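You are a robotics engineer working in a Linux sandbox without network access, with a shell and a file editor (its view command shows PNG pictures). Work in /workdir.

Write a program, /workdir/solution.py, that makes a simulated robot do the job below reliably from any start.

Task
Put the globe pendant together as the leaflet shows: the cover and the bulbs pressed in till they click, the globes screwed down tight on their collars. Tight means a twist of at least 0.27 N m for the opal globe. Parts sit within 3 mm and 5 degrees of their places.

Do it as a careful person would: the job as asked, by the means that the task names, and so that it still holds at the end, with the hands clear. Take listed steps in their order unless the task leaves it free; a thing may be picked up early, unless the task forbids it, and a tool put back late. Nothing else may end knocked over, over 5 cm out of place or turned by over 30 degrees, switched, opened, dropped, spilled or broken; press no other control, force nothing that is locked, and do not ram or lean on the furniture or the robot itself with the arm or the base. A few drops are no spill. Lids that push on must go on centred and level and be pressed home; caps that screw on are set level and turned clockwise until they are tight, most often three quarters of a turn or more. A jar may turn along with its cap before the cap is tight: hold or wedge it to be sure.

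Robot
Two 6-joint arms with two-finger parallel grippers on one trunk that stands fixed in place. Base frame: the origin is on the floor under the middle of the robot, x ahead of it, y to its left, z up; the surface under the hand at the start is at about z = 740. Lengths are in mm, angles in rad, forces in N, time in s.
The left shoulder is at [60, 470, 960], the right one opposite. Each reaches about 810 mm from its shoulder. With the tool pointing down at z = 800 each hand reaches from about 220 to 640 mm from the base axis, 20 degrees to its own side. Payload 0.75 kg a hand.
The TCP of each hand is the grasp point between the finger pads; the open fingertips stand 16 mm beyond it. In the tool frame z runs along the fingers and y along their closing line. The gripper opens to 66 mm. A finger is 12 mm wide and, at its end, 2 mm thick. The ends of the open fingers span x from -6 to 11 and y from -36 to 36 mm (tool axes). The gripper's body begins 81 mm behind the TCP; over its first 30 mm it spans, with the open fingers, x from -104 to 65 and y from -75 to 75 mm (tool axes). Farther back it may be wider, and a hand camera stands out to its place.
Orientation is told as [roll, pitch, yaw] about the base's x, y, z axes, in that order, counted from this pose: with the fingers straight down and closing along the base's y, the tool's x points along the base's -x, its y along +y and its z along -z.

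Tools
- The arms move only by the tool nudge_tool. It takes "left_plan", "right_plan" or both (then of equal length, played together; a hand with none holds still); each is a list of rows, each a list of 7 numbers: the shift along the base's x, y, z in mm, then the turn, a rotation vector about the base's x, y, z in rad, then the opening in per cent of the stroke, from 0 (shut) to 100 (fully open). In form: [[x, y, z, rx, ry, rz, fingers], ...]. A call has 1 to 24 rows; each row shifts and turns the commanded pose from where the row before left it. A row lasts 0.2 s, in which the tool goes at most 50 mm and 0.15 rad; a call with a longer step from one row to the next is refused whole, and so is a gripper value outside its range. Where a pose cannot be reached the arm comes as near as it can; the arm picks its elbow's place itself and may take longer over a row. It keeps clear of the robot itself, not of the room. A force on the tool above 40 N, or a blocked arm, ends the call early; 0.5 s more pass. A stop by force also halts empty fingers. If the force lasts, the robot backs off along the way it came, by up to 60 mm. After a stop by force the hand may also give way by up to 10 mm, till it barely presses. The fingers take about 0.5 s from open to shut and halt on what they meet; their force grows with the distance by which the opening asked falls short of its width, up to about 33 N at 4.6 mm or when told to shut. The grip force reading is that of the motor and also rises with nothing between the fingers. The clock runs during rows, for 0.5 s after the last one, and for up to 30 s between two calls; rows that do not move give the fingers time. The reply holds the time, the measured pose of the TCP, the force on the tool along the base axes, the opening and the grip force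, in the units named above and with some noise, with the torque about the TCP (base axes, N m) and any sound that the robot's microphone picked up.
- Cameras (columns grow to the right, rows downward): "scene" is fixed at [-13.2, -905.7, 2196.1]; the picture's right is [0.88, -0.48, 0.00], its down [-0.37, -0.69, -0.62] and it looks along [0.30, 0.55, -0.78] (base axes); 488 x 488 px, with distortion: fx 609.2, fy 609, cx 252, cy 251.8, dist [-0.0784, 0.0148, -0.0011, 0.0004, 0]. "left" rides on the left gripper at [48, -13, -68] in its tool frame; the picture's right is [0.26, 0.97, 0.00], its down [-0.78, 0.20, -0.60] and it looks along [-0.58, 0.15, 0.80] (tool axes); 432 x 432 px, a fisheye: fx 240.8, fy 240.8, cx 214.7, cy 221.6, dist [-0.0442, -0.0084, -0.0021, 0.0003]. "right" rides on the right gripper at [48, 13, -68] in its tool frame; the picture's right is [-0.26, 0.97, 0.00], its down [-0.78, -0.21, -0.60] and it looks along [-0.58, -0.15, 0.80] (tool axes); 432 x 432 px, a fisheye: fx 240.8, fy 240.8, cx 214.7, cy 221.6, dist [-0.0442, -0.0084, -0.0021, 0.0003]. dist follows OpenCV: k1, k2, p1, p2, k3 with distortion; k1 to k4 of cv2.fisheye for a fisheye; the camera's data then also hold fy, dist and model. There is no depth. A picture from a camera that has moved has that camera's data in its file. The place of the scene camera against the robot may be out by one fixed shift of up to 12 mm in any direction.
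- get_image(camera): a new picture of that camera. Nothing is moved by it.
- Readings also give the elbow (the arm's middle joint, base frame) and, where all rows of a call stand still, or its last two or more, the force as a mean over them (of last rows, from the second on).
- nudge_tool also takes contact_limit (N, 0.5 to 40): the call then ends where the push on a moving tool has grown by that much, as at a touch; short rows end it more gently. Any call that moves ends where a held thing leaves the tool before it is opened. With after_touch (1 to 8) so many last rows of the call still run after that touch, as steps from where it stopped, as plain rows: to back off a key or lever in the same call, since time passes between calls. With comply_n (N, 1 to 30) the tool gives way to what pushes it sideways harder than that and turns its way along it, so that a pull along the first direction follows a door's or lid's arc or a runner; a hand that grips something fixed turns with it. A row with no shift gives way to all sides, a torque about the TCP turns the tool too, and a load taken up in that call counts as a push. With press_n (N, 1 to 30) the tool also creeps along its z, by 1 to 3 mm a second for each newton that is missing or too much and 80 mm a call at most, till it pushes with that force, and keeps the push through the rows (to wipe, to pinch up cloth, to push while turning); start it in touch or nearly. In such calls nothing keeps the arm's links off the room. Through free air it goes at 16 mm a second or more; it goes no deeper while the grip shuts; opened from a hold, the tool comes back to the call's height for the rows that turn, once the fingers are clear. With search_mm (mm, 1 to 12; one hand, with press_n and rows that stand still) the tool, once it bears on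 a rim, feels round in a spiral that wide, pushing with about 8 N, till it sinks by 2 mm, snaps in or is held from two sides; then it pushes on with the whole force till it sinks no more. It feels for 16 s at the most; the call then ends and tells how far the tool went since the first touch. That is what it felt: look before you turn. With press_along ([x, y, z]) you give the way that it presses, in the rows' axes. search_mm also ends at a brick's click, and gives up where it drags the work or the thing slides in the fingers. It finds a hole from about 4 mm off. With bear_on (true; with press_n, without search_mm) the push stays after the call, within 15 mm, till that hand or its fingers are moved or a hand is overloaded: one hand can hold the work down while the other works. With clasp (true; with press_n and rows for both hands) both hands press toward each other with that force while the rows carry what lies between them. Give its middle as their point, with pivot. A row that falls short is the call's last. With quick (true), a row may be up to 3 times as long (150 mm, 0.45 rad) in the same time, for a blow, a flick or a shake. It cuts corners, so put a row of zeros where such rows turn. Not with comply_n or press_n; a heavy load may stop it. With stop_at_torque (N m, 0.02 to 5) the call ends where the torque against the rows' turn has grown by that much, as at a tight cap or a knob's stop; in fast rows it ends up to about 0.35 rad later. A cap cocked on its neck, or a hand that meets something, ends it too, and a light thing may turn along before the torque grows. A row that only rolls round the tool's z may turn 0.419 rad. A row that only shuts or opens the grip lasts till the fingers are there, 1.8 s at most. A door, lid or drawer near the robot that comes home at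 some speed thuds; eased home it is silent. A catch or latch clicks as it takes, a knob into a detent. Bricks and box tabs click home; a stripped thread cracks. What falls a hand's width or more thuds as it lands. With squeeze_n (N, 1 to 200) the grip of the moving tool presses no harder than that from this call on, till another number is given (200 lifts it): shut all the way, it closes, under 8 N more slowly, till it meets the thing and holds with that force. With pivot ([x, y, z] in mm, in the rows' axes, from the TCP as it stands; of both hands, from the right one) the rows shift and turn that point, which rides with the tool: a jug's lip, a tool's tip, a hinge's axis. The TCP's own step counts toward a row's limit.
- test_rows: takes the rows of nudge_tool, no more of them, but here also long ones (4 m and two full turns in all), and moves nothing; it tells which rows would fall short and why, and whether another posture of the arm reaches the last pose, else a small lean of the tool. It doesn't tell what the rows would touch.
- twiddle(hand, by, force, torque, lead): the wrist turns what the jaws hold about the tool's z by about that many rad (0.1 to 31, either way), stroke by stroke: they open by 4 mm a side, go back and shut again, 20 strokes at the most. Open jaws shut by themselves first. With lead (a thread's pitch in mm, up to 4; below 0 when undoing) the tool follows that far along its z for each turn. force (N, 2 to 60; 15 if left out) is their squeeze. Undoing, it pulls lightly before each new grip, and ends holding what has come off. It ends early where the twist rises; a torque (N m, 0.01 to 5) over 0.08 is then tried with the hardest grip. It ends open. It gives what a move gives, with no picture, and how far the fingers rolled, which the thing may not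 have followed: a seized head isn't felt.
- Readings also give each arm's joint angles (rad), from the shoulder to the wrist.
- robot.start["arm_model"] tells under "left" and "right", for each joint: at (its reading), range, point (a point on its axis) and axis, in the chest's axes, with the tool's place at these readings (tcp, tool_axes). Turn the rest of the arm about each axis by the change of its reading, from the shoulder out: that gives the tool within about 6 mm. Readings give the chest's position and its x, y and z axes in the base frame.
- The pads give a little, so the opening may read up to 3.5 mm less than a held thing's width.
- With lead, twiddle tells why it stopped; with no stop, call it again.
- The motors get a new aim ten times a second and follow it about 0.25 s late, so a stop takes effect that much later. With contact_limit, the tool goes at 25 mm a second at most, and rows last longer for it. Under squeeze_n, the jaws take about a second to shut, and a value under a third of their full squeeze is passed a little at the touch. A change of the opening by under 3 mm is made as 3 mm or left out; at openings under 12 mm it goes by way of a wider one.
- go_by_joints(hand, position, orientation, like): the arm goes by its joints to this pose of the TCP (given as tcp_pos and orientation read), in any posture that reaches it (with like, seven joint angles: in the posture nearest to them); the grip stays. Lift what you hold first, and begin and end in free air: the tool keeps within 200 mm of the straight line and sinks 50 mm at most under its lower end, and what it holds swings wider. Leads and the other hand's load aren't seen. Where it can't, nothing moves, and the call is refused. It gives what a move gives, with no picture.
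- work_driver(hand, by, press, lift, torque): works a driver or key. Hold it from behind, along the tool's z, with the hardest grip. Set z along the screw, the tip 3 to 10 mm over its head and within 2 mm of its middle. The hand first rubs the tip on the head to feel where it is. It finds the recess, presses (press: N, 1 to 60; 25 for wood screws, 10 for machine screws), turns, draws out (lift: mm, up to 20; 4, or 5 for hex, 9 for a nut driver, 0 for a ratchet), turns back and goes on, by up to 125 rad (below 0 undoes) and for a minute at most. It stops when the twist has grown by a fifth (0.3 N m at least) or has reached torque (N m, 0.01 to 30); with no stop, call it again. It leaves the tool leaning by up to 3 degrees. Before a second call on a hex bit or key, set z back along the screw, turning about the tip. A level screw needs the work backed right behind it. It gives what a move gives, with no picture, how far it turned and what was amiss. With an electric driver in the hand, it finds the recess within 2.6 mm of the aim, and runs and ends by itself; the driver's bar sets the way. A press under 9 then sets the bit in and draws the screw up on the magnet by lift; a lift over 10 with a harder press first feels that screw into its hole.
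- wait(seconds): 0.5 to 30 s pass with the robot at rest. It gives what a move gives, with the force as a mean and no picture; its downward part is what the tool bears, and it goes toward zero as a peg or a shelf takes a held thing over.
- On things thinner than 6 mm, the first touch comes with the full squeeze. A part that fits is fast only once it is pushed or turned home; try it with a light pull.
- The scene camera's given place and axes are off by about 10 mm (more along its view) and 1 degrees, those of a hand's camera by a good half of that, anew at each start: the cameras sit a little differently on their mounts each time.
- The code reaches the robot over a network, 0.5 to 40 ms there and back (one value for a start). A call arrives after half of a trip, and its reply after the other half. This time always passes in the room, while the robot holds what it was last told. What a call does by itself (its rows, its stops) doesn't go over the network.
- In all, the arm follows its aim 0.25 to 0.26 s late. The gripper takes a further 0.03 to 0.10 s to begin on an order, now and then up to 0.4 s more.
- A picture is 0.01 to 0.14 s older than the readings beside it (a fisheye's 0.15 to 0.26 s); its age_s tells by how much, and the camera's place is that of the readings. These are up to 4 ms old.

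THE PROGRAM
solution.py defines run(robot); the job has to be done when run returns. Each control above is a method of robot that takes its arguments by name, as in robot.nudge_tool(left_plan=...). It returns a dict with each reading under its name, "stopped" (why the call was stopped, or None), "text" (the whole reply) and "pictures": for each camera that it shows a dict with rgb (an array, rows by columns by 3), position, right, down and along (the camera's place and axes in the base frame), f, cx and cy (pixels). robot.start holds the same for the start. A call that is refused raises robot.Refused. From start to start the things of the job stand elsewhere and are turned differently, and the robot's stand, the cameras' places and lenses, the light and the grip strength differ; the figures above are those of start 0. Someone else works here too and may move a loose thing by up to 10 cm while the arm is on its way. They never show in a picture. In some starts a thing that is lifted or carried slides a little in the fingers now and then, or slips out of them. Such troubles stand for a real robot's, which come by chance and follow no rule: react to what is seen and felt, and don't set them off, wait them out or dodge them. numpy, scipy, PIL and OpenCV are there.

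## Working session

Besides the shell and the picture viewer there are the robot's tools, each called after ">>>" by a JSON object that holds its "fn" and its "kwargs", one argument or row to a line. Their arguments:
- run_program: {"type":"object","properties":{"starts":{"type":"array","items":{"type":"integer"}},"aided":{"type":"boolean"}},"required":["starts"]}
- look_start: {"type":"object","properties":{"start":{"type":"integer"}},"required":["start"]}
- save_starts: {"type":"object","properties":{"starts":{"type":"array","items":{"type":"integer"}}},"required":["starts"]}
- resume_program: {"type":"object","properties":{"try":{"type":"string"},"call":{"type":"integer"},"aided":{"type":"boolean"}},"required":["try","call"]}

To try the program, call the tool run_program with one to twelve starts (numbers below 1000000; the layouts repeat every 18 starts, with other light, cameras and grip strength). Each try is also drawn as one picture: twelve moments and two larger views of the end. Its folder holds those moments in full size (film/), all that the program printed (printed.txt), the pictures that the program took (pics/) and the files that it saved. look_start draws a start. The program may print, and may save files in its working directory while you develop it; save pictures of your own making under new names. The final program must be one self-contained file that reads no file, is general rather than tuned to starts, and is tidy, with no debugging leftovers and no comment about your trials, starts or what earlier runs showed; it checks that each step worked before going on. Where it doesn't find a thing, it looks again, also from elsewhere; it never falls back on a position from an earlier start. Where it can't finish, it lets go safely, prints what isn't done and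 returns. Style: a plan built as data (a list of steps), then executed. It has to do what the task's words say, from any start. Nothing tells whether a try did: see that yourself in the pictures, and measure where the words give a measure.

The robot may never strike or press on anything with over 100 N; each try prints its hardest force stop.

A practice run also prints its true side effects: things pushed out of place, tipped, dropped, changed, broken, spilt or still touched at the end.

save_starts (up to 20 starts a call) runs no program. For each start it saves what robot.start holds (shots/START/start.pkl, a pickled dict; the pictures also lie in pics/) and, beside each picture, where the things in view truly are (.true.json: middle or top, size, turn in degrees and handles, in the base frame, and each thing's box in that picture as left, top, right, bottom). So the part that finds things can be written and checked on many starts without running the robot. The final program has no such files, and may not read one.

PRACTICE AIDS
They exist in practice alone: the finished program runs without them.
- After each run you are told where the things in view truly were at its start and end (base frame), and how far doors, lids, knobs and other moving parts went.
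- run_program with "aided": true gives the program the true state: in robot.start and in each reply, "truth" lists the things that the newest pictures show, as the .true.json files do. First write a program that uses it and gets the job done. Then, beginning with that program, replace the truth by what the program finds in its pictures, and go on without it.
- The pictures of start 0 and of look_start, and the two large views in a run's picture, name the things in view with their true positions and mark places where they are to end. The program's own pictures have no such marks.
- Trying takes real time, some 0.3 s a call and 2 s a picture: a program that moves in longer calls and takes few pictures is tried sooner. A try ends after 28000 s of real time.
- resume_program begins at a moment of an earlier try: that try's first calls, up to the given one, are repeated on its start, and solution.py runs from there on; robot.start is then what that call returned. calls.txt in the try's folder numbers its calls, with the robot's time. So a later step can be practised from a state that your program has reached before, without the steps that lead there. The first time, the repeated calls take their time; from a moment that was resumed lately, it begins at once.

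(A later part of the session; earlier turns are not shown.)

```bash
cd /workdir && cat src/a_geo.py src/b_things.py src/c_view.py
```

```text
"""Puts the globe pendant together: the cover, then four collars, four bulbs and four globes.

The hand cameras first survey the table and calibrate both arms. Each step of PLAN then fetches a part, by way of
a free place on the table if it has to be stood up or passed to the other hand, fits it and checks the result.
Lengths are in mm and angles in rad; a pose is a 4 x 4 matrix.
"""
from collections import namedtuple
from copy import copy
from dataclasses import dataclass
from functools import cache
from itertools import product

import cv2
import numpy as np
from scipy.optimize import least_squares
from scipy.spatial.transform import Rotation

HANDS = ("left", "right")
SIDE = {"left": 1.0, "right": -1.0}
UP, LEVEL = np.array([0.0, 0.0, 1.0]), np.array([1.0, 1.0, 0.0])
DEG = np.pi / 180


class Setback(Exception):
    """Something did not work; the table is looked at anew before the step is tried again."""


def first_of(candidates):
    return next(filter(None, candidates), None)


# ---------------------------------------------------------------------------------------------------- geometry

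def norm(v):
    return np.linalg.norm(v, axis=-1)


def unit(v):
    return np.asarray(v, float) / np.maximum(norm(v), 1e-12)[..., None]


def wrap(angle, period=2 * np.pi):
    return (angle + period / 2) % period - period / 2


def ramp(x, low, high):
    return np.clip((x - low) / (high - low), 0, 1)


def bearing(v):
    return np.arctan2(v[1], v[0])


def turn(vector):
    return cv2.Rodrigues(np.array(vector, float))[0]


def turn_of(matrix):
    return Rotation.from_matrix(matrix[:3, :3]).as_rotvec()


def rot(axis, angle):
    """Turns about the x (0), y (1) or z (2) axis, for one angle or an array of them."""
    m = np.zeros(np.shape(angle) + (3, 3))
    i, j = (axis + 1) % 3, (axis + 2) % 3
    m[..., axis, axis] = 1
    m[..., i, i] = m[..., j, j] = np.cos(angle)
    m[..., j, i], m[..., i, j] = np.sin(angle), -np.sin(angle)
    return m


def frame(position=(0, 0, 0), axes=np.eye(3)):
    pose = np.zeros(np.broadcast_shapes(np.shape(position)[:-1], np.shape(axes)[:-2]) + (4, 4))
    pose[..., :3, :3], pose[..., :3, 3], pose[..., 3, 3] = axes, position, 1
    return pose


def inverse(pose):
    return np.linalg.inv(pose)


def apply(pose, points):
    points = np.asarray(points, float)
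    moved = np.atleast_2d(points) @ np.swapaxes(pose[..., :3, :3], -1, -2) + pose[..., None, :3, 3]
    return moved if points.ndim > 1 else moved[..., 0, :]


def shifted(pose, by):
    return frame(pose[..., :3, 3] + by, pose[..., :3, :3])


def change(a, b):
    """The shift, and the turn about its own origin, that take one pose into another."""
    return np.r_[(b - a)[:3, 3], turn_of(b @ inverse(a))]


def varied(pose, by):
    return frame(pose[:3, 3] + by[:3], turn(by[3:6]) @ pose[:3, :3])


def pinned(place, axes, point):
    """The pose with these axes whose own point lies at the place."""
    return frame(place - axes @ np.asarray(point, float), axes)


def between(a, b, share):
    return varied(a, share * change(a, b))


def apart(a, b):
    """The way between two poses in mm, counting a turn as the shift that takes as long."""
    return max(norm((b - a)[:3, 3]), 310 * norm(turn_of(b @ inverse(a))))


def tilt(pose):
    return np.arccos(np.clip(pose[2, 2], -1, 1))


def swing(start, end):
    """The least turn that takes one direction into another."""
    return turn(unit(np.cross(start, end)) * np.arccos(np.clip(start @ end, -1, 1)))


def square_to(axis):
    """Two unit vectors that make a right-handed set with the axis."""
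    u = unit(np.cross(axis, [1.0, 0, 0] if abs(axis[0]) < 0.9 else [0, 1.0, 0]))
    return u, np.cross(axis, u)


def axes_along(axis):
    return np.column_stack([*square_to(axis), axis])


def tool_axes(heading, lean=0.0):
    """Fingers down and closing level, leaning out toward the heading, with the camera behind them."""
    return rot(2, heading) @ rot(1, np.pi - lean)


class Chain:
    """The six joints of one arm: waist, shoulder, elbow, forearm roll, wrist bend, wrist roll."""
    UPPER, KINK, FORE, HAND = 305.85, 0.19595, 300.0, 199.74
    TOOL = np.array([[0.0, 0, 1], [0, 1, 0], [-1, 0, 0]])
    LOW = np.array([-2.4, -1.7, 0.3, -2.3, 0.2, -2.85])
    HIGH = np.array([2.4, 1.217, 3.0, 2.3, 1.95, 2.85])

    def __init__(self, shoulder):
        self.shoulder = np.array(shoulder, float)

    def links(self, q):
        """Elbow, wrist, the joints' axes and the tool's pose."""
        q = np.moveaxis(q, -1, 0)
        waist = rot(2, q[0])
        elbow = self.shoulder + self.UPPER * (waist @ rot(1, q[1] + self.KINK))[..., 2]
        fore = waist @ rot(1, q[1] + q[2] - np.pi / 2) @ rot(0, q[3])
        wrist = elbow + self.FORE * fore[..., 0]
        hand = fore @ rot(1, q[4]) @ rot(0, q[5])
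        axes = np.stack([waist[..., 2], waist[..., 1], waist[..., 1], fore[..., 0], fore[..., 1], hand[..., 0]], -2)
        return elbow, wrist, axes, frame(wrist + self.HAND * hand[..., 0], hand @ self.TOOL)

    def pose(self, q):
        return self.links(q)[3]

    def joints(self, pose):
        """The elbow-up joint angles for poses of the tool; beyond its reach the arm is stretched toward them."""
        d = pose[..., :3, 3] - self.HAND * pose[..., :3, 2] - self.shoulder
        a, b = self.UPPER, self.FORE
        span = np.clip(norm(d), 100, a + b - 0.3)
        slope = np.arctan2(norm(d[..., :2]), d[..., 2])
        upper = slope - np.arccos((a * a + span * span - b * b) / (2 * a * span))
        fore = slope + np.arccos((b * b + span * span - a * a) / (2 * b * span))
        waist = np.arctan2(d[..., 1], d[..., 0])
        m = rot(1, np.pi / 2 - fore) @ rot(2, -waist) @ pose[..., :3, :3] @ self.TOOL.T
        return np.stack([waist, upper - self.KINK, fore - upper + self.KINK, np.arctan2(m[..., 1, 0], -m[..., 2, 0]),
                         np.arccos(np.clip(m[..., 0, 0], -1, 1)), np.arctan2(m[..., 0, 1], m[..., 0, 2])], -1)

    def within(self, q):
        return np.all((q > self.LOW) & (q < self.HIGH), -1)
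# ------------------------------------------------------------------------------------------- shapes of things

TABLE = 740.0
SOCKETS = np.array([[-150.0, 0, 92], [150, 0, 92], [-60, 0, 127], [60, 0, 127]])
CHIPS = (2.6, 7.6, 12.6)


def block(length, width, low, high):
    return [0, 0, (low + high) / 2, length / 2, width / 2, (high - low) / 2, 0, 0]


def drum(radius, low, high, x=0, y=0):
    return [x, y, (low + high) / 2, 0, 0, (high - low) / 2, radius, 0]


def ball(radius):
    return [0, 0, 0, 0, 0, 0, 0, radius]


SOLIDS = {
    "canopy": [block(380, 100, 0, 16), block(38, 28, 16, 30)]
    + [solid for x, _, z in SOCKETS
       for solid in (drum(4.5, 16, z - 39, x), drum(14.5, z - 39, z - 17, x), drum(10.3, z - 17, z, x))],
    "robot": [block(356, 1120, 0, 818)] + [[0, y, 0, 164, 142, 862, 0, 0] for y in (-470, 470)],
    "globe holder": [block(170, 170, 0, 14)] + [drum(7, 14, 24, x, y) for x, y in product((-45, 45), repeat=2)],
    "bulb holder": [block(180, 50, 0, 20)],
    "cover": [block(46, 36, -10, 10)],
    "collar": [drum(21, -4.5, 4.5)],
    "bulb": [block(11, 4, -21, -13), drum(7.5, -13, 21)],
    "globe": [ball(30), drum(15, -34, -24)],
}
FOOT = {"cover": 10.0, "collar": 4.5, "bulb": 21.0, "globe": 34.0}
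WIDTHS = {"cover": (46, 36, 20), "collar": (42,), "bulb": (15,), "globe": (60,)}


@dataclass(eq=False)
class Thing:
    kind: str
    pose: np.ndarray
    sure: float = 1.0
    inspected: bool = False
    parkings: int = 0

    @property
    def place(self):
        return self.pose[:3, 3]

    @property
    def axis(self):
        return self.pose[:3, 2]


class Solids:
    """The room that some things take up."""

    def __init__(self, things):
        self.sizes = np.array([solid[3:] for t in things for solid in SOLIDS[t.kind]], np.float32).reshape(-1, 5)
        self.frames = np.array([inverse(t.pose @ frame(solid[:3])) for t in things for solid in SOLIDS[t.kind]],
                               np.float32).reshape(-1, 4, 4)

    def gaps(self, points, chosen=slice(None)):
        sizes, frames = self.sizes[chosen].T[..., None], self.frames[chosen]
        x, y, z = np.abs(np.swapaxes(frames[:, :3, :3] @ np.float32(points.T) + frames[:, :3, 3:], 0, 1)) - sizes[:3]
        side = np.hypot(np.maximum(x, 0), np.maximum(y, 0)) + np.minimum(np.maximum(x, y), 0) - sizes[3]
        return np.hypot(np.maximum(side, 0), np.maximum(z, 0)) + np.minimum(np.maximum(side, z), 0) - sizes[4]

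    def gap(self, points, most=70.0):
        """How far each point is from the nearest solid; below zero inside one."""
        flat = np.reshape(points, (-1, 3))
        middle = (flat.min(0) + flat.max(0)) / 2
        near = self.gaps(middle[None])[:, 0] < norm(flat - middle).max() + most
        return self.gaps(flat, near).min(0, initial=most).reshape(np.shape(points)[:-1])

    def hides(self, points, eye, margin=-0.25):
        way, gone, hidden = unit(eye - points), np.full(len(points), 2.0), np.zeros(len(points), bool)
        for _ in range(12):
            gap = self.gap(points + way * np.minimum(gone, norm(eye - points))[:, None], 25)
            hidden |= gap < margin
            gone += np.maximum(gap, 0) + 2.5
        return hidden


# An outline is a list of (curve, material) pairs: seen from the eye, the material lies on the curve's left.

def arc(centre, u, v, radius, first=0.0, last=2 * np.pi, count=12):
    angles = first + (last - first) * (np.arange(count)[:, None] + 0.5) / count
    return centre + radius * (np.cos(angles) * u + np.sin(angles) * v)


def line(a, b, count=8):
    return np.linspace(a, b, count + 2)[1:-1]


def facing(eye):
    """Level unit vectors: the one toward the eye and the one that it sees pointing right."""
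    u = unit(eye * LEVEL)
    return u, np.cross(UP, u)


def flanks(eye, radius, low, high, material, count=6, centre=np.zeros(3)):
    u, v = facing(eye - centre)
    near = min(radius / norm((eye - centre)[:2]), 1)
    right, left = (centre + radius * (near * u + side * np.sqrt(1 - near * near) * v) for side in (1, -1))
    return [(line(right + low * UP, right + high * UP, count), material),
            (line(left + high * UP, left + low * UP, count), material)]


def oblong(centre, length, width, material, counts=(10, 8)):
    corners = centre + np.array([[-1, -1, 0], [1, -1, 0], [1, 1, 0], [-1, 1, 0]]) * [length / 2, width / 2, 0]
    return [(line(corners[k], corners[(k + 1) % 4], counts[k % 2]), material) for k in range(4)]


def box_outline(eye, solid, top, side, ridge=None, count=10):
    """A box's rim and, from low down, the ridges where its top meets its sides; each has its own material."""
    centre, half, curves = np.array(solid[:3]), np.array(solid[3:6]), []
    faces = [(normal, normal @ unit(eye - centre - normal * half)) for normal in (*np.eye(3), *-np.eye(3))]
    for (front, front_shown), (back, back_shown) in product(faces, faces):
        middle, along = centre + (front + back) * half, np.cross(front, back) * half
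        if front @ back == 0 and front_shown > 0 >= back_shown:
            curves.append((line(middle - along, middle + along, count), top if middle[2] > centre[2] else side))
        elif ridge and front[2] > 0 == back[2] and front_shown > 0 and back_shown > 0.5:
            curves.append((line(middle - along, middle + along, count), ridge))
    return curves


def drum_outline(eye, radius, low, high, material, counts):
    """The two flanks, the bottom and the top."""
    top = (1.7, 4.58) if eye[2] > high else (1.44, -1.44)
    bottom = (-1.44, 1.44) if eye[2] > low else (4.58, 1.7)
    return flanks(eye, radius, low, high, material, counts[0]) + [
        (arc(z * UP, *facing(eye), radius, *span, counts[1]), material) for z, span in ((low, bottom), (high, top))]


def rim(eye, centre, radii, count):
    """The edge of a ball, which may be flattened, from its right over its top."""
    eye = (eye - centre) / radii
    toward, right, sine = unit(eye), facing(eye)[1], min(1 / norm(eye), 0.99)
    return centre + radii * arc(sine * toward, right, np.cross(toward, right), np.sqrt(1 - sine ** 2), count=count)


def canopy_outline(eye):
    curves = oblong(16 * UP, 378.5, 98.5, "shine", (40, 12))
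    curves += box_outline(eye, block(37.6, 27.6, 16, 29.8), "white", "sooty")
    for top in SOCKETS:
        u, v = facing(eye - top)
        curves += flanks(eye, 10.2, -14, -1, "white", 8, top) + flanks(eye, 14, -39, -17, "brass", 10, top)
        curves += oblong(top, 13, 5.8, "dark", (8, 3)) + flanks(eye, 4, 22 - top[2], 50 - top[2], "warm", 5, top)
        curves += [(arc(top, u, v, 9.3, 2.2, 4.2, 8), "white"), (arc(top - 17 * UP, u, v, 10.2, -1, 1, 8), "white")]
    return curves


def cover_outline(eye):
    return box_outline(eye, SOLIDS["cover"][0], "sooty" if unit(eye)[2] > 0.42 else "white", "dark", "shine")


def collar_outline(eye):
    u, v = facing(eye)
    return [(arc(4.5 * UP, u, v, 21, count=48), "shine"), (arc(4.5 * UP, u, -v, 11.1, count=28), "shine")]


def bulb_outline(eye):
    return drum_outline(eye, 7.5, -13, 17, "pale", (14, 10))[:3] + [(rim(eye, 17 * UP, (7.5, 7.5, 4), 24)[:12], "pale")]


def globe_outline(eye):
    return [(rim(eye, 0, 30, 60), "white")]


def band_outline(eye):
    """A collar's outer side, which stands out even where its top looks like the canopy behind it."""
    u, v = facing(eye)
    return [(arc(4.5 * UP, u, v, 21, -1.3, 1.3, 24), "shine"), (arc(-4.5 * UP, u, v, 21, -1.2, 1.2, 24), "sooty"),
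            (arc(4.5 * UP, u, v, 21, 1.3, 5, 16), "shine")]


def base_outline(eye):
    """What a bulb's body does not hide of its flat base."""
    curves = []
    for curve, material in box_outline(eye, SOLIDS["bulb"][0], "plain", "plain", count=6):
        rays = eye - curve
        shown = (norm((curve + rays * (-13 - curve[:, 2:]) / rays[:, 2:])[:, :2]) > 8.5) | (eye[2] < -13)
        if (shown := shown & (curve[:, 2] < -13.5)).sum() > 1:
            curves.append((curve[shown], material))
    return curves


def chips_outline(eye):
    """A bulb with the edge of its white band, those of its chips that face the eye, and its base."""
    curves = bulb_outline(eye) + [(arc(-1.3 * UP, *facing(eye), 7.5, -1.1, 1.1, 10), "warm")]
    for out, z in product(rot(2, np.arange(4) * np.pi / 2)[:, 0], CHIPS):
        if out @ unit(eye - 7.7 * out) > 0.35:
            chip = frame(7.7 * out + z * UP, np.column_stack([np.cross(UP, out), UP, out]))
            curves += [(apply(chip, curve), material) for curve, material in oblong(0, 3.8, 3.5, "warm", (2, 2))[1::2]]
    return curves + base_outline(eye)


def beside_globe(points, eye):
    """Which points a globe at the origin does not hide."""
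    rays = unit(eye - points)
    return norm(points - rays * np.minimum(np.sum(points * rays, 1), 0)[:, None]) > 30.5


def neck_outline(eye):
    """A globe with as much of its neck as shows."""
    neck = [curve[beside_globe(curve, eye)] for curve, _ in drum_outline(eye, 15, -34.6, -26.3, "", (6, 24))[:3]]
    return globe_outline(eye) + [(curve, "warm") for curve in neck if len(curve) > 1]


OUTLINES = {
    "canopy": canopy_outline,
    "globe holder": lambda eye: oblong(14 * UP, 170, 170, "shine", (20, 20)),
    "bulb holder": lambda eye: oblong(20 * UP, 180, 50, "shine", (20, 8)),
    "cover": cover_outline,
    "collar": collar_outline,
    "bulb": bulb_outline,
    "globe": globe_outline,
}
DETAILS = OUTLINES | {"bulb": chips_outline, "globe": neck_outline}
MOUNTED = OUTLINES | {"collar": band_outline}
SEATED = DETAILS | {"collar": band_outline}

# Sections through a finger in the tool's axes: z, least and most x, inner and outer y from the pad.
FINGER = np.array([[-78, -24, 20, 9, 28], [-53, -27, 23, 6.5, 29], [-42, -23, 25.5, 6, 29], [-32, -19, 21, 5, 25],
                   [-23, -16, 18, 3.5, 19], [15.7, -2, 9.5, 0, 2]])


def finger_section(z, width, side, count=2):
    low, high, inner, outer = (np.interp(z, FINGER[:, 0], column) for column in FINGER.T[1:])
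    return [[x, side * (width / 2 + y), z] for x in np.linspace(low, high, count) for y in (inner, outer)]


def fingers_outline(eye, width):
    curves = []
    for side in (1, -1):
        edges = [([8.1, 1.5, 15.7], [15.9, 18.6, -23.1], 16)]
        if side * eye[1] < width / 2 - 10:
            edges += [([-25.5, 6.7, -52.4], [-1.5, -0.07, 14.8], 24), ([-1.5, -0.07, 14.8], [9.1, 0.1, 15.2], 4)]
        curves += [(((line(*edge) + [0, width / 2, 0]) * [1, side, 1])[::-side], "dark") for edge in edges]
    return curves


@cache
def hand_balls(width):
    """Balls (x, y, z, radius) that stand for the fingers, the rail, the camera, the motor's housing and the wrist."""
    fingers = [[*point, 0] for z in (15.7, 10, 4, -3, -12, -23, -32, -42, -53, -66) for side in (1, -1)
               for point in finger_section(z, width, side, 3 if z > -20 else 4)]
    rail = [[x, y, -91, 13] for x in (-24, -1, 22) for y in np.linspace(-65, 65, 8)]
    camera = [[53, y, -76, 15] for y in (-13, 13)]
    housing = [[x, y, z, 17] for x in (-105, -80, -55) for y in (-10, 10) for z in (-110, -122)]
    return np.array(fingers + rail + camera + housing + [[0, 0, z, 38] for z in (-125, -160, -200)])


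@cache
def part_balls(kind):
    """Balls that stand for a carried part."""
    return np.array({
        "cover": [[x, y, z, 5] for x, y, z in product((-19, -6, 6, 19), (-14, 0, 14), (-5, 5))],
        "collar": [[*point, 4.5] for radius in (6, 16.5) for point in arc(0, *square_to(UP), radius)],
        "bulb": [[0, 0, z, 7.5] for z in (-13.5, -4.5, 4.5, 13.5)],
        "globe": [[0, 0, 0, 30], *([*point, 5] for point in arc(-29 * UP, *square_to(UP), 11, count=8))]}[kind], float)
# ---------------------------------------------------------------------------------------------------- pictures

def table_colour(picture):
    rgb = cv2.GaussianBlur(np.float32(picture["rgb"]), (0, 0), 1.5).reshape(-1, 3)
    rgb = rgb[rgb.mean(1) > 70]
    blue = rgb[:, 2] / (rgb[:, 0] + 1)
    return np.median(rgb[blue >= np.percentile(blue, 60)], 0)


class View:
    """A hand camera's picture, its lens and pose, and maps of how well each pixel fits each material."""
    leniency = 0.0  # how much more like the material than the thing itself its background may look

    def __init__(self, picture, arm):
        self.arm, self.q, self.width = arm, arm.q, arm.width
        self.focal = np.array([picture["f"], picture["fy"]])
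        self.middle = np.array([picture["cx"], picture["cy"]])
        self.bend = np.r_[picture["dist"][::-1], 1]
        self.rgb = picture["rgb"]  # dev
        rgb = np.float32(picture["rgb"])
        ratio = np.log((cv2.GaussianBlur(rgb, (0, 0), 0.6) + 8) / (arm.table_colour + 8))
        warm, light = ratio[..., 0] - ratio[..., 2], ratio.mean(2)
        lit, plain = ramp(light, -1.2, -0.8), ramp(np.abs(warm - 0.3), 0.28, 0.08)
        self.colour = rgb / arm.table_colour.mean()
        self.maps = {
            "table": ramp(warm, 0.18, 0.08) * lit,
            "thing": ramp(warm, 0.08, 0.28) * lit,
            "white": ramp(warm, 0.08, 0.22) * ramp(warm, 0.62, 0.46) * ramp(light, -0.9, -0.5),
            "brass": ramp(warm, 0.3, 0.55) * lit,
            "pale": 0.7 * light - 2.5 * np.abs(warm - 0.5),
            "dark": ramp(light, -0.3, -1.3),
            "shine": light + 0.6 * warm,
            "warm": 1.5 * warm,
            "plain": plain,
            "sooty": 0.7 * (plain - light),
        }
        rows, columns = np.indices(warm.shape)
        self.lens = np.float32(np.hypot(columns - self.middle[0], rows - self.middle[1]) < 0.95 * self.focal[0])
        self.locate()

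    @property
    def eye(self):
        return self.pose[:3, 3]

    def altered(self, **changes):
        other = copy(self)
        vars(other).update(changes)
        return other

    def locate(self):
        """Take the camera's pose from what is now known of the arm, and blank out the fingers."""
        mount = self.arm.mount()
        self.pose = self.arm.pose_at(self.q) @ mount
        clear = np.uint8(self.lens)
        levels = np.linspace(15.7, -78, 20)
        for side, pair in product((1, -1), zip(levels, levels[1:])):
            corners = self.project([p for z in pair for p in finger_section(z, self.width, side, 5)], mount)
            cv2.fillConvexPoly(clear, cv2.convexHull(np.int32(np.round(corners))), 0)
        self.clear = np.float32(cv2.erode(clear, np.ones((3, 3), np.uint8), borderValue=0))

    def spread(self, angle):
        """How far from the picture's middle, in focal lengths, a ray at this angle lands."""
        return angle * np.polyval(self.bend, angle * angle)

    def project(self, points, pose=None):
        pose = self.pose if pose is None else pose
        p = (np.asarray(points, float) - pose[:3, 3]) @ pose[:3, :3]
        off = np.maximum(np.hypot(p[..., 0], p[..., 1]), 1e-9)
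        angle = np.minimum(np.arctan2(off, p[..., 2]), 1.6)
        return self.middle + self.focal * p[..., :2] * (self.spread(angle) / off)[..., None]

    def at_height(self, pixel, z):
        p = (pixel - self.middle) / self.focal
        angles = np.linspace(0, 1.5, 300)
        angle = np.interp(norm(p), self.spread(angles), angles)
        ray = self.pose[:3, :3] @ np.r_[unit(p) * np.sin(angle), np.cos(angle)]
        return self.eye + ray * (z - self.eye[2]) / min(ray[2], -1e-3)

    @staticmethod
    def sample(image, pixels):
        p = np.float32(pixels)
        flat = p.reshape(-1, p.shape[-2] if p.ndim > 1 else 1, 2)
        return cv2.remap(image, flat, None, cv2.INTER_LINEAR).reshape(p.shape[:-1] + image.shape[2:])

    def shows(self, material, points):
        return self.sample(self.maps[material], self.project(points))

    def sees(self, points):
        return self.sample(self.clear, self.project(points)) > 0.99


class Fit:
    """The pose of an outline, fitted to the edges in pictures along with how far bright edges spill over.

    doubt is how far the pose may be from the guess (three shifts, three turns), reaches how many pixels wide each
    round looks for edges. seen is the share of the outline that is in view, support the share of that on an edge.
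    """
    STEP = 0.5

    def __init__(self, views, outline, guess, doubt, reaches=(6, 3, 2), solids=None):
        self.outline, self.solids, self.pose = outline, solids, guess
        self.views = views  # dev
        leash, moved = np.maximum(np.r_[doubt, 0.25], 1e-5) ** -2.0, np.zeros(7)
        for reach in reaches:
            self.marks = []  # dev
            rows = [self.search(view, reach) for view in views]
            miss, slopes, strength, shown = (np.concatenate(column) for column in zip(*rows))
            moved[6] = 0
            for width in np.geomspace(reach, max(0.6, reach / 4), 6):
                weight = strength / (1 + (miss / width) ** 2) ** 2
                firmness = slopes.T @ (slopes * weight[:, None]) + np.diag(leash)
                step = -np.linalg.solve(firmness, slopes.T @ (weight * miss) + leash * moved)
                moved, miss = moved + step, miss + slopes @ step
            self.pose = varied(guess, moved)
        self.place = self.pose[:3, 3]
        self.hits = int(np.sum((np.abs(miss) < 1.0) & (strength > 0.25)))
        self.seen = float(shown.mean())
        self.support = self.hits / max(shown.sum(), 1)
        self.sure = self.hits / (shown.sum() + 25)
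        self.equations = np.column_stack([slopes[:, 6], slopes[:, :6], miss - moved[6] * slopes[:, 6]])
        self.equations *= np.sqrt(weight)[:, None]
        self.state, self.miss, self.firmness, self.bloom = shown * 1 + ((np.abs(miss) < 1.0) & (strength > 0.25)), miss, firmness, moved[6]  # dev

    def search(self, view, reach):
        """For each point of the outline: how far it is off its edge, how that varies with the pose, the edge's
        strength, and whether it is in view."""
        curves = self.outline(apply(inverse(self.pose), view.eye))
        points = apply(self.pose, np.concatenate([curve for curve, _ in curves]))
        onward = np.concatenate([np.gradient(curve, axis=0) for curve, _ in curves]) @ self.pose[:3, :3].T
        materials = np.repeat([material for _, material in curves], [len(curve) for curve, _ in curves])
        pixels = view.project(points)
        self.marks.append(pixels)  # dev
        normals = unit((view.project(points + 0.01 * onward) - pixels)[:, ::-1] * [-1, 1])
        motions = np.array([*(np.broadcast_to(e, points.shape) for e in np.eye(3)),
                            *(np.cross(e, points - self.pose[:3, 3]) for e in np.eye(3))])
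        slopes = np.sum((view.project(points + 1e-4 * motions) - pixels) * normals, 2) / 1e-4
        offsets = np.arange(-reach - 2.5, reach + 2.51, self.STEP)
        grid = pixels[:, None] + offsets[:, None] * normals[:, None]
        colour, clear = view.sample(view.colour, grid) ** 2.2, view.sample(view.clear, grid) > 0.99
        inside = np.zeros(grid.shape[:2])
        for material in set(materials):
            inside[materials == material] = view.sample(view.maps[material], grid[materials == material])
        edge = norm(colour[:, 5:-3] - colour[:, 3:-5]) + 0.5 * norm(colour[:, 6:-2] - colour[:, 2:-6])
        contrast = edge / 2.2 / (colour[:, 4:-4].mean(2) + 0.01) ** 0.55
        proper = ramp(inside[:, :-8] - inside[:, 8:], -view.leniency, 0.35) * clear[:, :-8] * clear[:, 8:]
        score = (np.sqrt(contrast) * proper * np.exp(-0.5 * (offsets[4:-4] / (1.2 * reach)) ** 2))[:, 1:-1]
        score *= (edge[:, 1:-1] >= edge[:, :-2]) & (edge[:, 1:-1] > edge[:, 2:])
        n, k = np.arange(len(points)), score.argmax(1) + 1
        before, peak, after = edge[n, k - 1], edge[n, k], edge[n, k + 1]
        fine = np.clip(0.5 * (after - before) / np.maximum(2 * peak - before - after, 1e-6), -0.5, 0.5)
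        shown = clear[:, len(offsets) // 2 - 4] & clear[:, len(offsets) // 2 + 4]
        if self.solids and shown.any():
            shown[shown] = ~self.solids(self.pose).hides(points[shown], view.eye)
        strength = ramp(contrast[n, k], 0.04, 0.25) * proper[n, k] * (score[n, k - 1] > 0) * shown
        spill = np.tanh(2 * np.log((colour[n, k].mean(1) + 0.01) / (colour[n, k + 8].mean(1) + 0.01)))
        return -(offsets[k + 4] + fine * self.STEP), np.column_stack([*slopes, spill]), strength, shown
```

```bash
cd /workdir && cat src/d_arm.py
```

```text
# -------------------------------------------------------------------------------------------------------- arms

STROKE = 66.0
FRICTION = 3.5  # N: what the force reading shows while a hand sinks through free air
TIP = np.array([3.0, 0, 10])
MOUNTS = {"left": frame([47.7, -12.7, -67.2], turn([-0.5438, -0.4183, 1.2641])),
          "right": frame([47.7, 12.7, -67.2], turn([-0.4485, -0.5822, 1.7592]))}


class Arm:
    """One arm, driven by where its tool truly is.

    errors holds the joints' offsets, the shoulder's shift, and the camera's shift and turn on its mount.
    Each joint's command leads the joint by its lag (friction holds it back by up to its play), by its sag under
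    the arm's weight, and by the strain with which it exerts a load.
    """
    STIFFNESS = np.array([43, 265, 227, 78, 37, 10.4])
    PLAY = np.array([2.5, 11.5, 7.0, 3.0, 2.5, 2.5]) / 1000

    def __init__(self, robot, hand):
        self.robot, self.hand, self.side = robot, hand, SIDE[hand]
        self.chain = Chain(np.add(robot.start["chest position"], robot.start["arm_model"][hand]["point"][1]))
        self.table_colour = table_colour(robot.start["pictures"][hand])
        self.errors = np.zeros(15)
        self.lag, self.strain = np.zeros(6), np.zeros(6)
        self.opening, self.held, self.way_out, self.heard, self.shunned = STROKE, None, [], "", []
        self.read(robot.start)

    def read(self, reply):
        axes = Rotation.from_euler("xyz", reply[self.hand + "_orientation"]).as_matrix() @ tool_axes(0)
        coarse = np.delete(reply[self.hand + "_joint angles"], 2) * [-self.side, 1, 1, -self.side, 1, -self.side]
        fine = self.chain.joints(frame(reply[self.hand + "_tcp_pos"], axes))
        self.q = fine if np.abs(fine - coarse).max() < 0.1 else coarse
        self.width = reply[self.hand + "_width"]
        self.force, self.moment = np.array(reply[self.hand + "_force"]), np.array(reply[self.hand + "_moment"])
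        self.heard += str(reply.get("heard") or "")
        if reply.get("heard"): note("HEARD", reply["heard"])  # dev

    def call(self, name, **arguments):
        try:
            return getattr(self.robot, name)(**arguments)
        except self.robot.Refused as refusal:
            raise Setback(f"{name} was refused: {refusal}") from refusal

    def mishap(self, words):
        """A setback that may be due to the arm's posture, which is shunned from now on."""
        self.shunned.append(self.q)
        return Setback(words)

    def look(self):
        self.read(self.call("wait", seconds=0.5))
        return View(self.call("get_image", camera=self.hand)["pictures"][self.hand], self)

    def pose_at(self, q, errors=None):
        errors = self.errors if errors is None else errors
        return shifted(self.chain.pose(q + errors[:6]), errors[6:9])

    def mount(self):
        return varied(MOUNTS[self.hand], self.errors[9:])

    @property
    def pose(self):
        return self.pose_at(self.q)

    @property
    def has_clicked(self):
        return self.heard.rfind("snap") > self.heard.rfind("pop")

    def joints(self, pose):
        return self.chain.joints(shifted(pose, -self.errors[6:9])) - self.errors[:6]

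    def jacobian(self, q, point):
        """How a point of the tool shifts, and the tool turns, with each joint."""
        elbow, wrist, axes, tool = self.chain.links(q + self.errors[:6])
        pivots = np.array([self.chain.shoulder, self.chain.shoulder, elbow, wrist, wrist, wrist])
        return np.vstack([np.cross(axes, apply(tool, point) - pivots).T, axes.T])

    def bend(self, q, force, point):
        """How far the commands must lead the soft joints to exert a force at a point of the tool."""
        return self.jacobian(q, point)[:3].T @ force / 1000 / self.STIFFNESS

    def sag(self, q):
        elbow = -5 * Chain.UPPER * np.sin(q[1] + Chain.KINK) * np.eye(6)[1] / 1000 / self.STIFFNESS
        return elbow + self.bend(q, 9.6 * UP, [0, 0, 13.5 - Chain.HAND])

    def nudge(self, steps, **options):
        """Take steps from the commanded pose, in as many rows and calls as they need."""
        counts = [int(max(norm(step[:3]) / 49, norm(step[3:]) / 0.147)) + 1 for step in steps]
        rows = [[*np.divide(step, count), 100 * self.opening / STROKE]
                for step, count in zip(steps, counts) for _ in range(count)]
        for part in np.array_split(rows, -(-len(rows) // 24)):
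            reply = self.call("nudge_tool", **{self.hand + "_plan": part.tolist()}, **options)
            self.read(reply)
            if reply["stopped"] or options:
                self.lag, self.strain = np.zeros(6), np.zeros(6)
            if reply["stopped"] and not options:
                raise Setback(f"the {self.hand} arm was {reply['stopped']}")

    def follow(self, path, speed=190.0, force=np.zeros(3), point=TIP):
        """Go through joint angles that lie close together, easing in and out; end with a force on the point."""
        path = np.array([self.q, *path])
        poses = self.chain.pose(path)
        legs = [max(apart(a, b), 1e-6) for a, b in zip(poses, poses[1:])]
        way = np.r_[0, np.cumsum(np.maximum(legs, 130 * np.abs(np.diff(path, axis=0)).max(1)))]
        strain = self.bend(path[-1], force, point)
        winding = apart(*self.chain.pose(self.q + [self.strain, strain]))
        strides = np.zeros(0)
        while strides.sum() < way[-1] + 0.5 * winding:
            k = np.arange(len(strides) + 1)
            strides = np.minimum(0.2 * speed, np.minimum(10 + 12 * k, 3 + 8 * k[::-1] ** 1.5))
        shares = np.r_[0, np.cumsum(strides)] / strides.sum()
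        steps = np.stack([np.interp(shares * way[-1], way, joint) for joint in path.T], 1)
        aims = [self.q + self.sag(self.q) + self.lag * self.PLAY + self.strain]
        for before, step, share in zip(steps, steps[1:], shares[1:]):
            self.lag = np.where(np.abs(step - before) > 0.0004, np.sign(step - before), self.lag)
            aims.append(step + self.sag(step) + self.lag * self.PLAY + (1 - share) * self.strain + share * strain)
        poses = self.chain.pose(np.array(aims))
        self.nudge([change(a, b) for a, b in zip(poses, poses[1:])])
        self.strain = strain + (path[-1] - self.q) * force.any()

    def track(self, *poses):
        """Joint angles along straight lines through poses of the tool."""
        steps = []
        for a, b in zip(poses, poses[1:]):
            count = int(apart(a, b) / 10) + 1
            steps += [between(a, b, (k + 1) / count) for k in range(count)]
        return self.joints(np.array(steps))

    def glide(self, *poses, **manner):
        return self.follow(self.track(self.pose, *poses), **manner)

    def miss(self, goal, point=TIP):
        return np.r_[apply(goal, point) - apply(self.pose, point), turn_of(goal @ inverse(self.pose))]

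    def creep(self, across, drop, point):
        """Take a short step without turning, with the waist's play taken up; tell by how much it fell short."""
        q, step = self.q, np.r_[across, -drop]
        waist, lag = self.jacobian(q, [0, 0, -Chain.HAND])[:3, 0], self.lag[0]
        way = np.sign(step @ waist) if abs(step @ unit(waist)) > 0.28 else lag
        self.nudge([[*(step + 0.8 * self.PLAY[0] * (way - lag) * waist), 0, 0, 0]])
        self.lag = np.r_[way, np.where(np.abs(self.q - q) > 0.004, np.sign(self.q - q), self.lag)[1:]]
        return step + self.miss(self.pose_at(q), point)[:3]

    def give(self, point):
        """How far the tool yields to a load of one newton."""
        return self.jacobian(self.q, point)[2] @ self.bend(self.q, UP, point)

    def lower(self, goal, point=TIP, gate=0.0, across=1.0, way=UP):
        """Creep down along a way to a pose, or till something holds the hand up; tell how far is left.

        At the gate's height over the pose the hand lingers till it is no more than so far off to the side.
        It never rises, for friction makes the tool stray whenever the joints turn back.
        """
        for _ in range(40):
            miss = self.miss(goal, point)[:3]
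            aside, left = (miss - way * miss[2] / way[2])[:2], -miss[2]
            if norm(aside) > across and gate - 1.5 < left < gate + 3:
                across, drop = across + 0.15, max(0.6 * (left - gate), 0.3)
            elif left > 0.5 and (left > gate or norm(aside) < across + 4.5):
                drop = min(0.6 * (left + self.give(point)), 4)
            else:
                break
            short = self.creep(0.6 * np.clip(aside, -5, 5) - drop * way[:2] / way[2], drop, point)
            note("   lower", self.miss(goal, point)[:3], self.force, "%.1f" % drop)  # dev
            if self.force[2] > FRICTION + 2.5 and -short[2] > 0.3 * drop:
                break
        return -self.miss(goal, point)[2]

    def bear(self, q, force, point):
        """Stay at these joint angles and exert a force at a point of the tool."""
        aim = q + self.bend(q, force, point)
        a, b = self.chain.pose(self.sag(self.q) + self.lag * self.PLAY + [self.q + self.strain, aim])
        self.nudge([change(a, b) / 3] * 3)
        self.strain = aim - self.q

    def relax(self):
        """Stop pressing on whatever the hand bears on."""
        if self.strain.any():
            self.glide(self.pose, speed=50)
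        for _ in range(5):
            if self.force[2] > FRICTION:
                self.creep((0, 0), -0.6 * min(self.force[2] - 1, 8) * self.give(TIP), TIP)

    def lift_off(self, point):
        """Rise till a point of the tool has only just moved, which frees the joints of all strain."""
        start = self.pose
        for _ in range(12):
            if self.miss(start, point)[2] > -0.25:
                self.creep((0, 0), -1.2, point)

    def grip(self, opening):
        self.opening = float(np.clip(opening, 0, STROKE))
        self.nudge([[0] * 6])

    def spans(self, kind):
        return any(-6 < self.width - width < 2 for width in WIDTHS[kind])

    def feel_about(self, reach):
        """Rub what is held round on a rim till it sinks in."""
        self.nudge([[0] * 6] * 2, press_n=8, search_mm=reach, press_along=[0, 0, -1])
```

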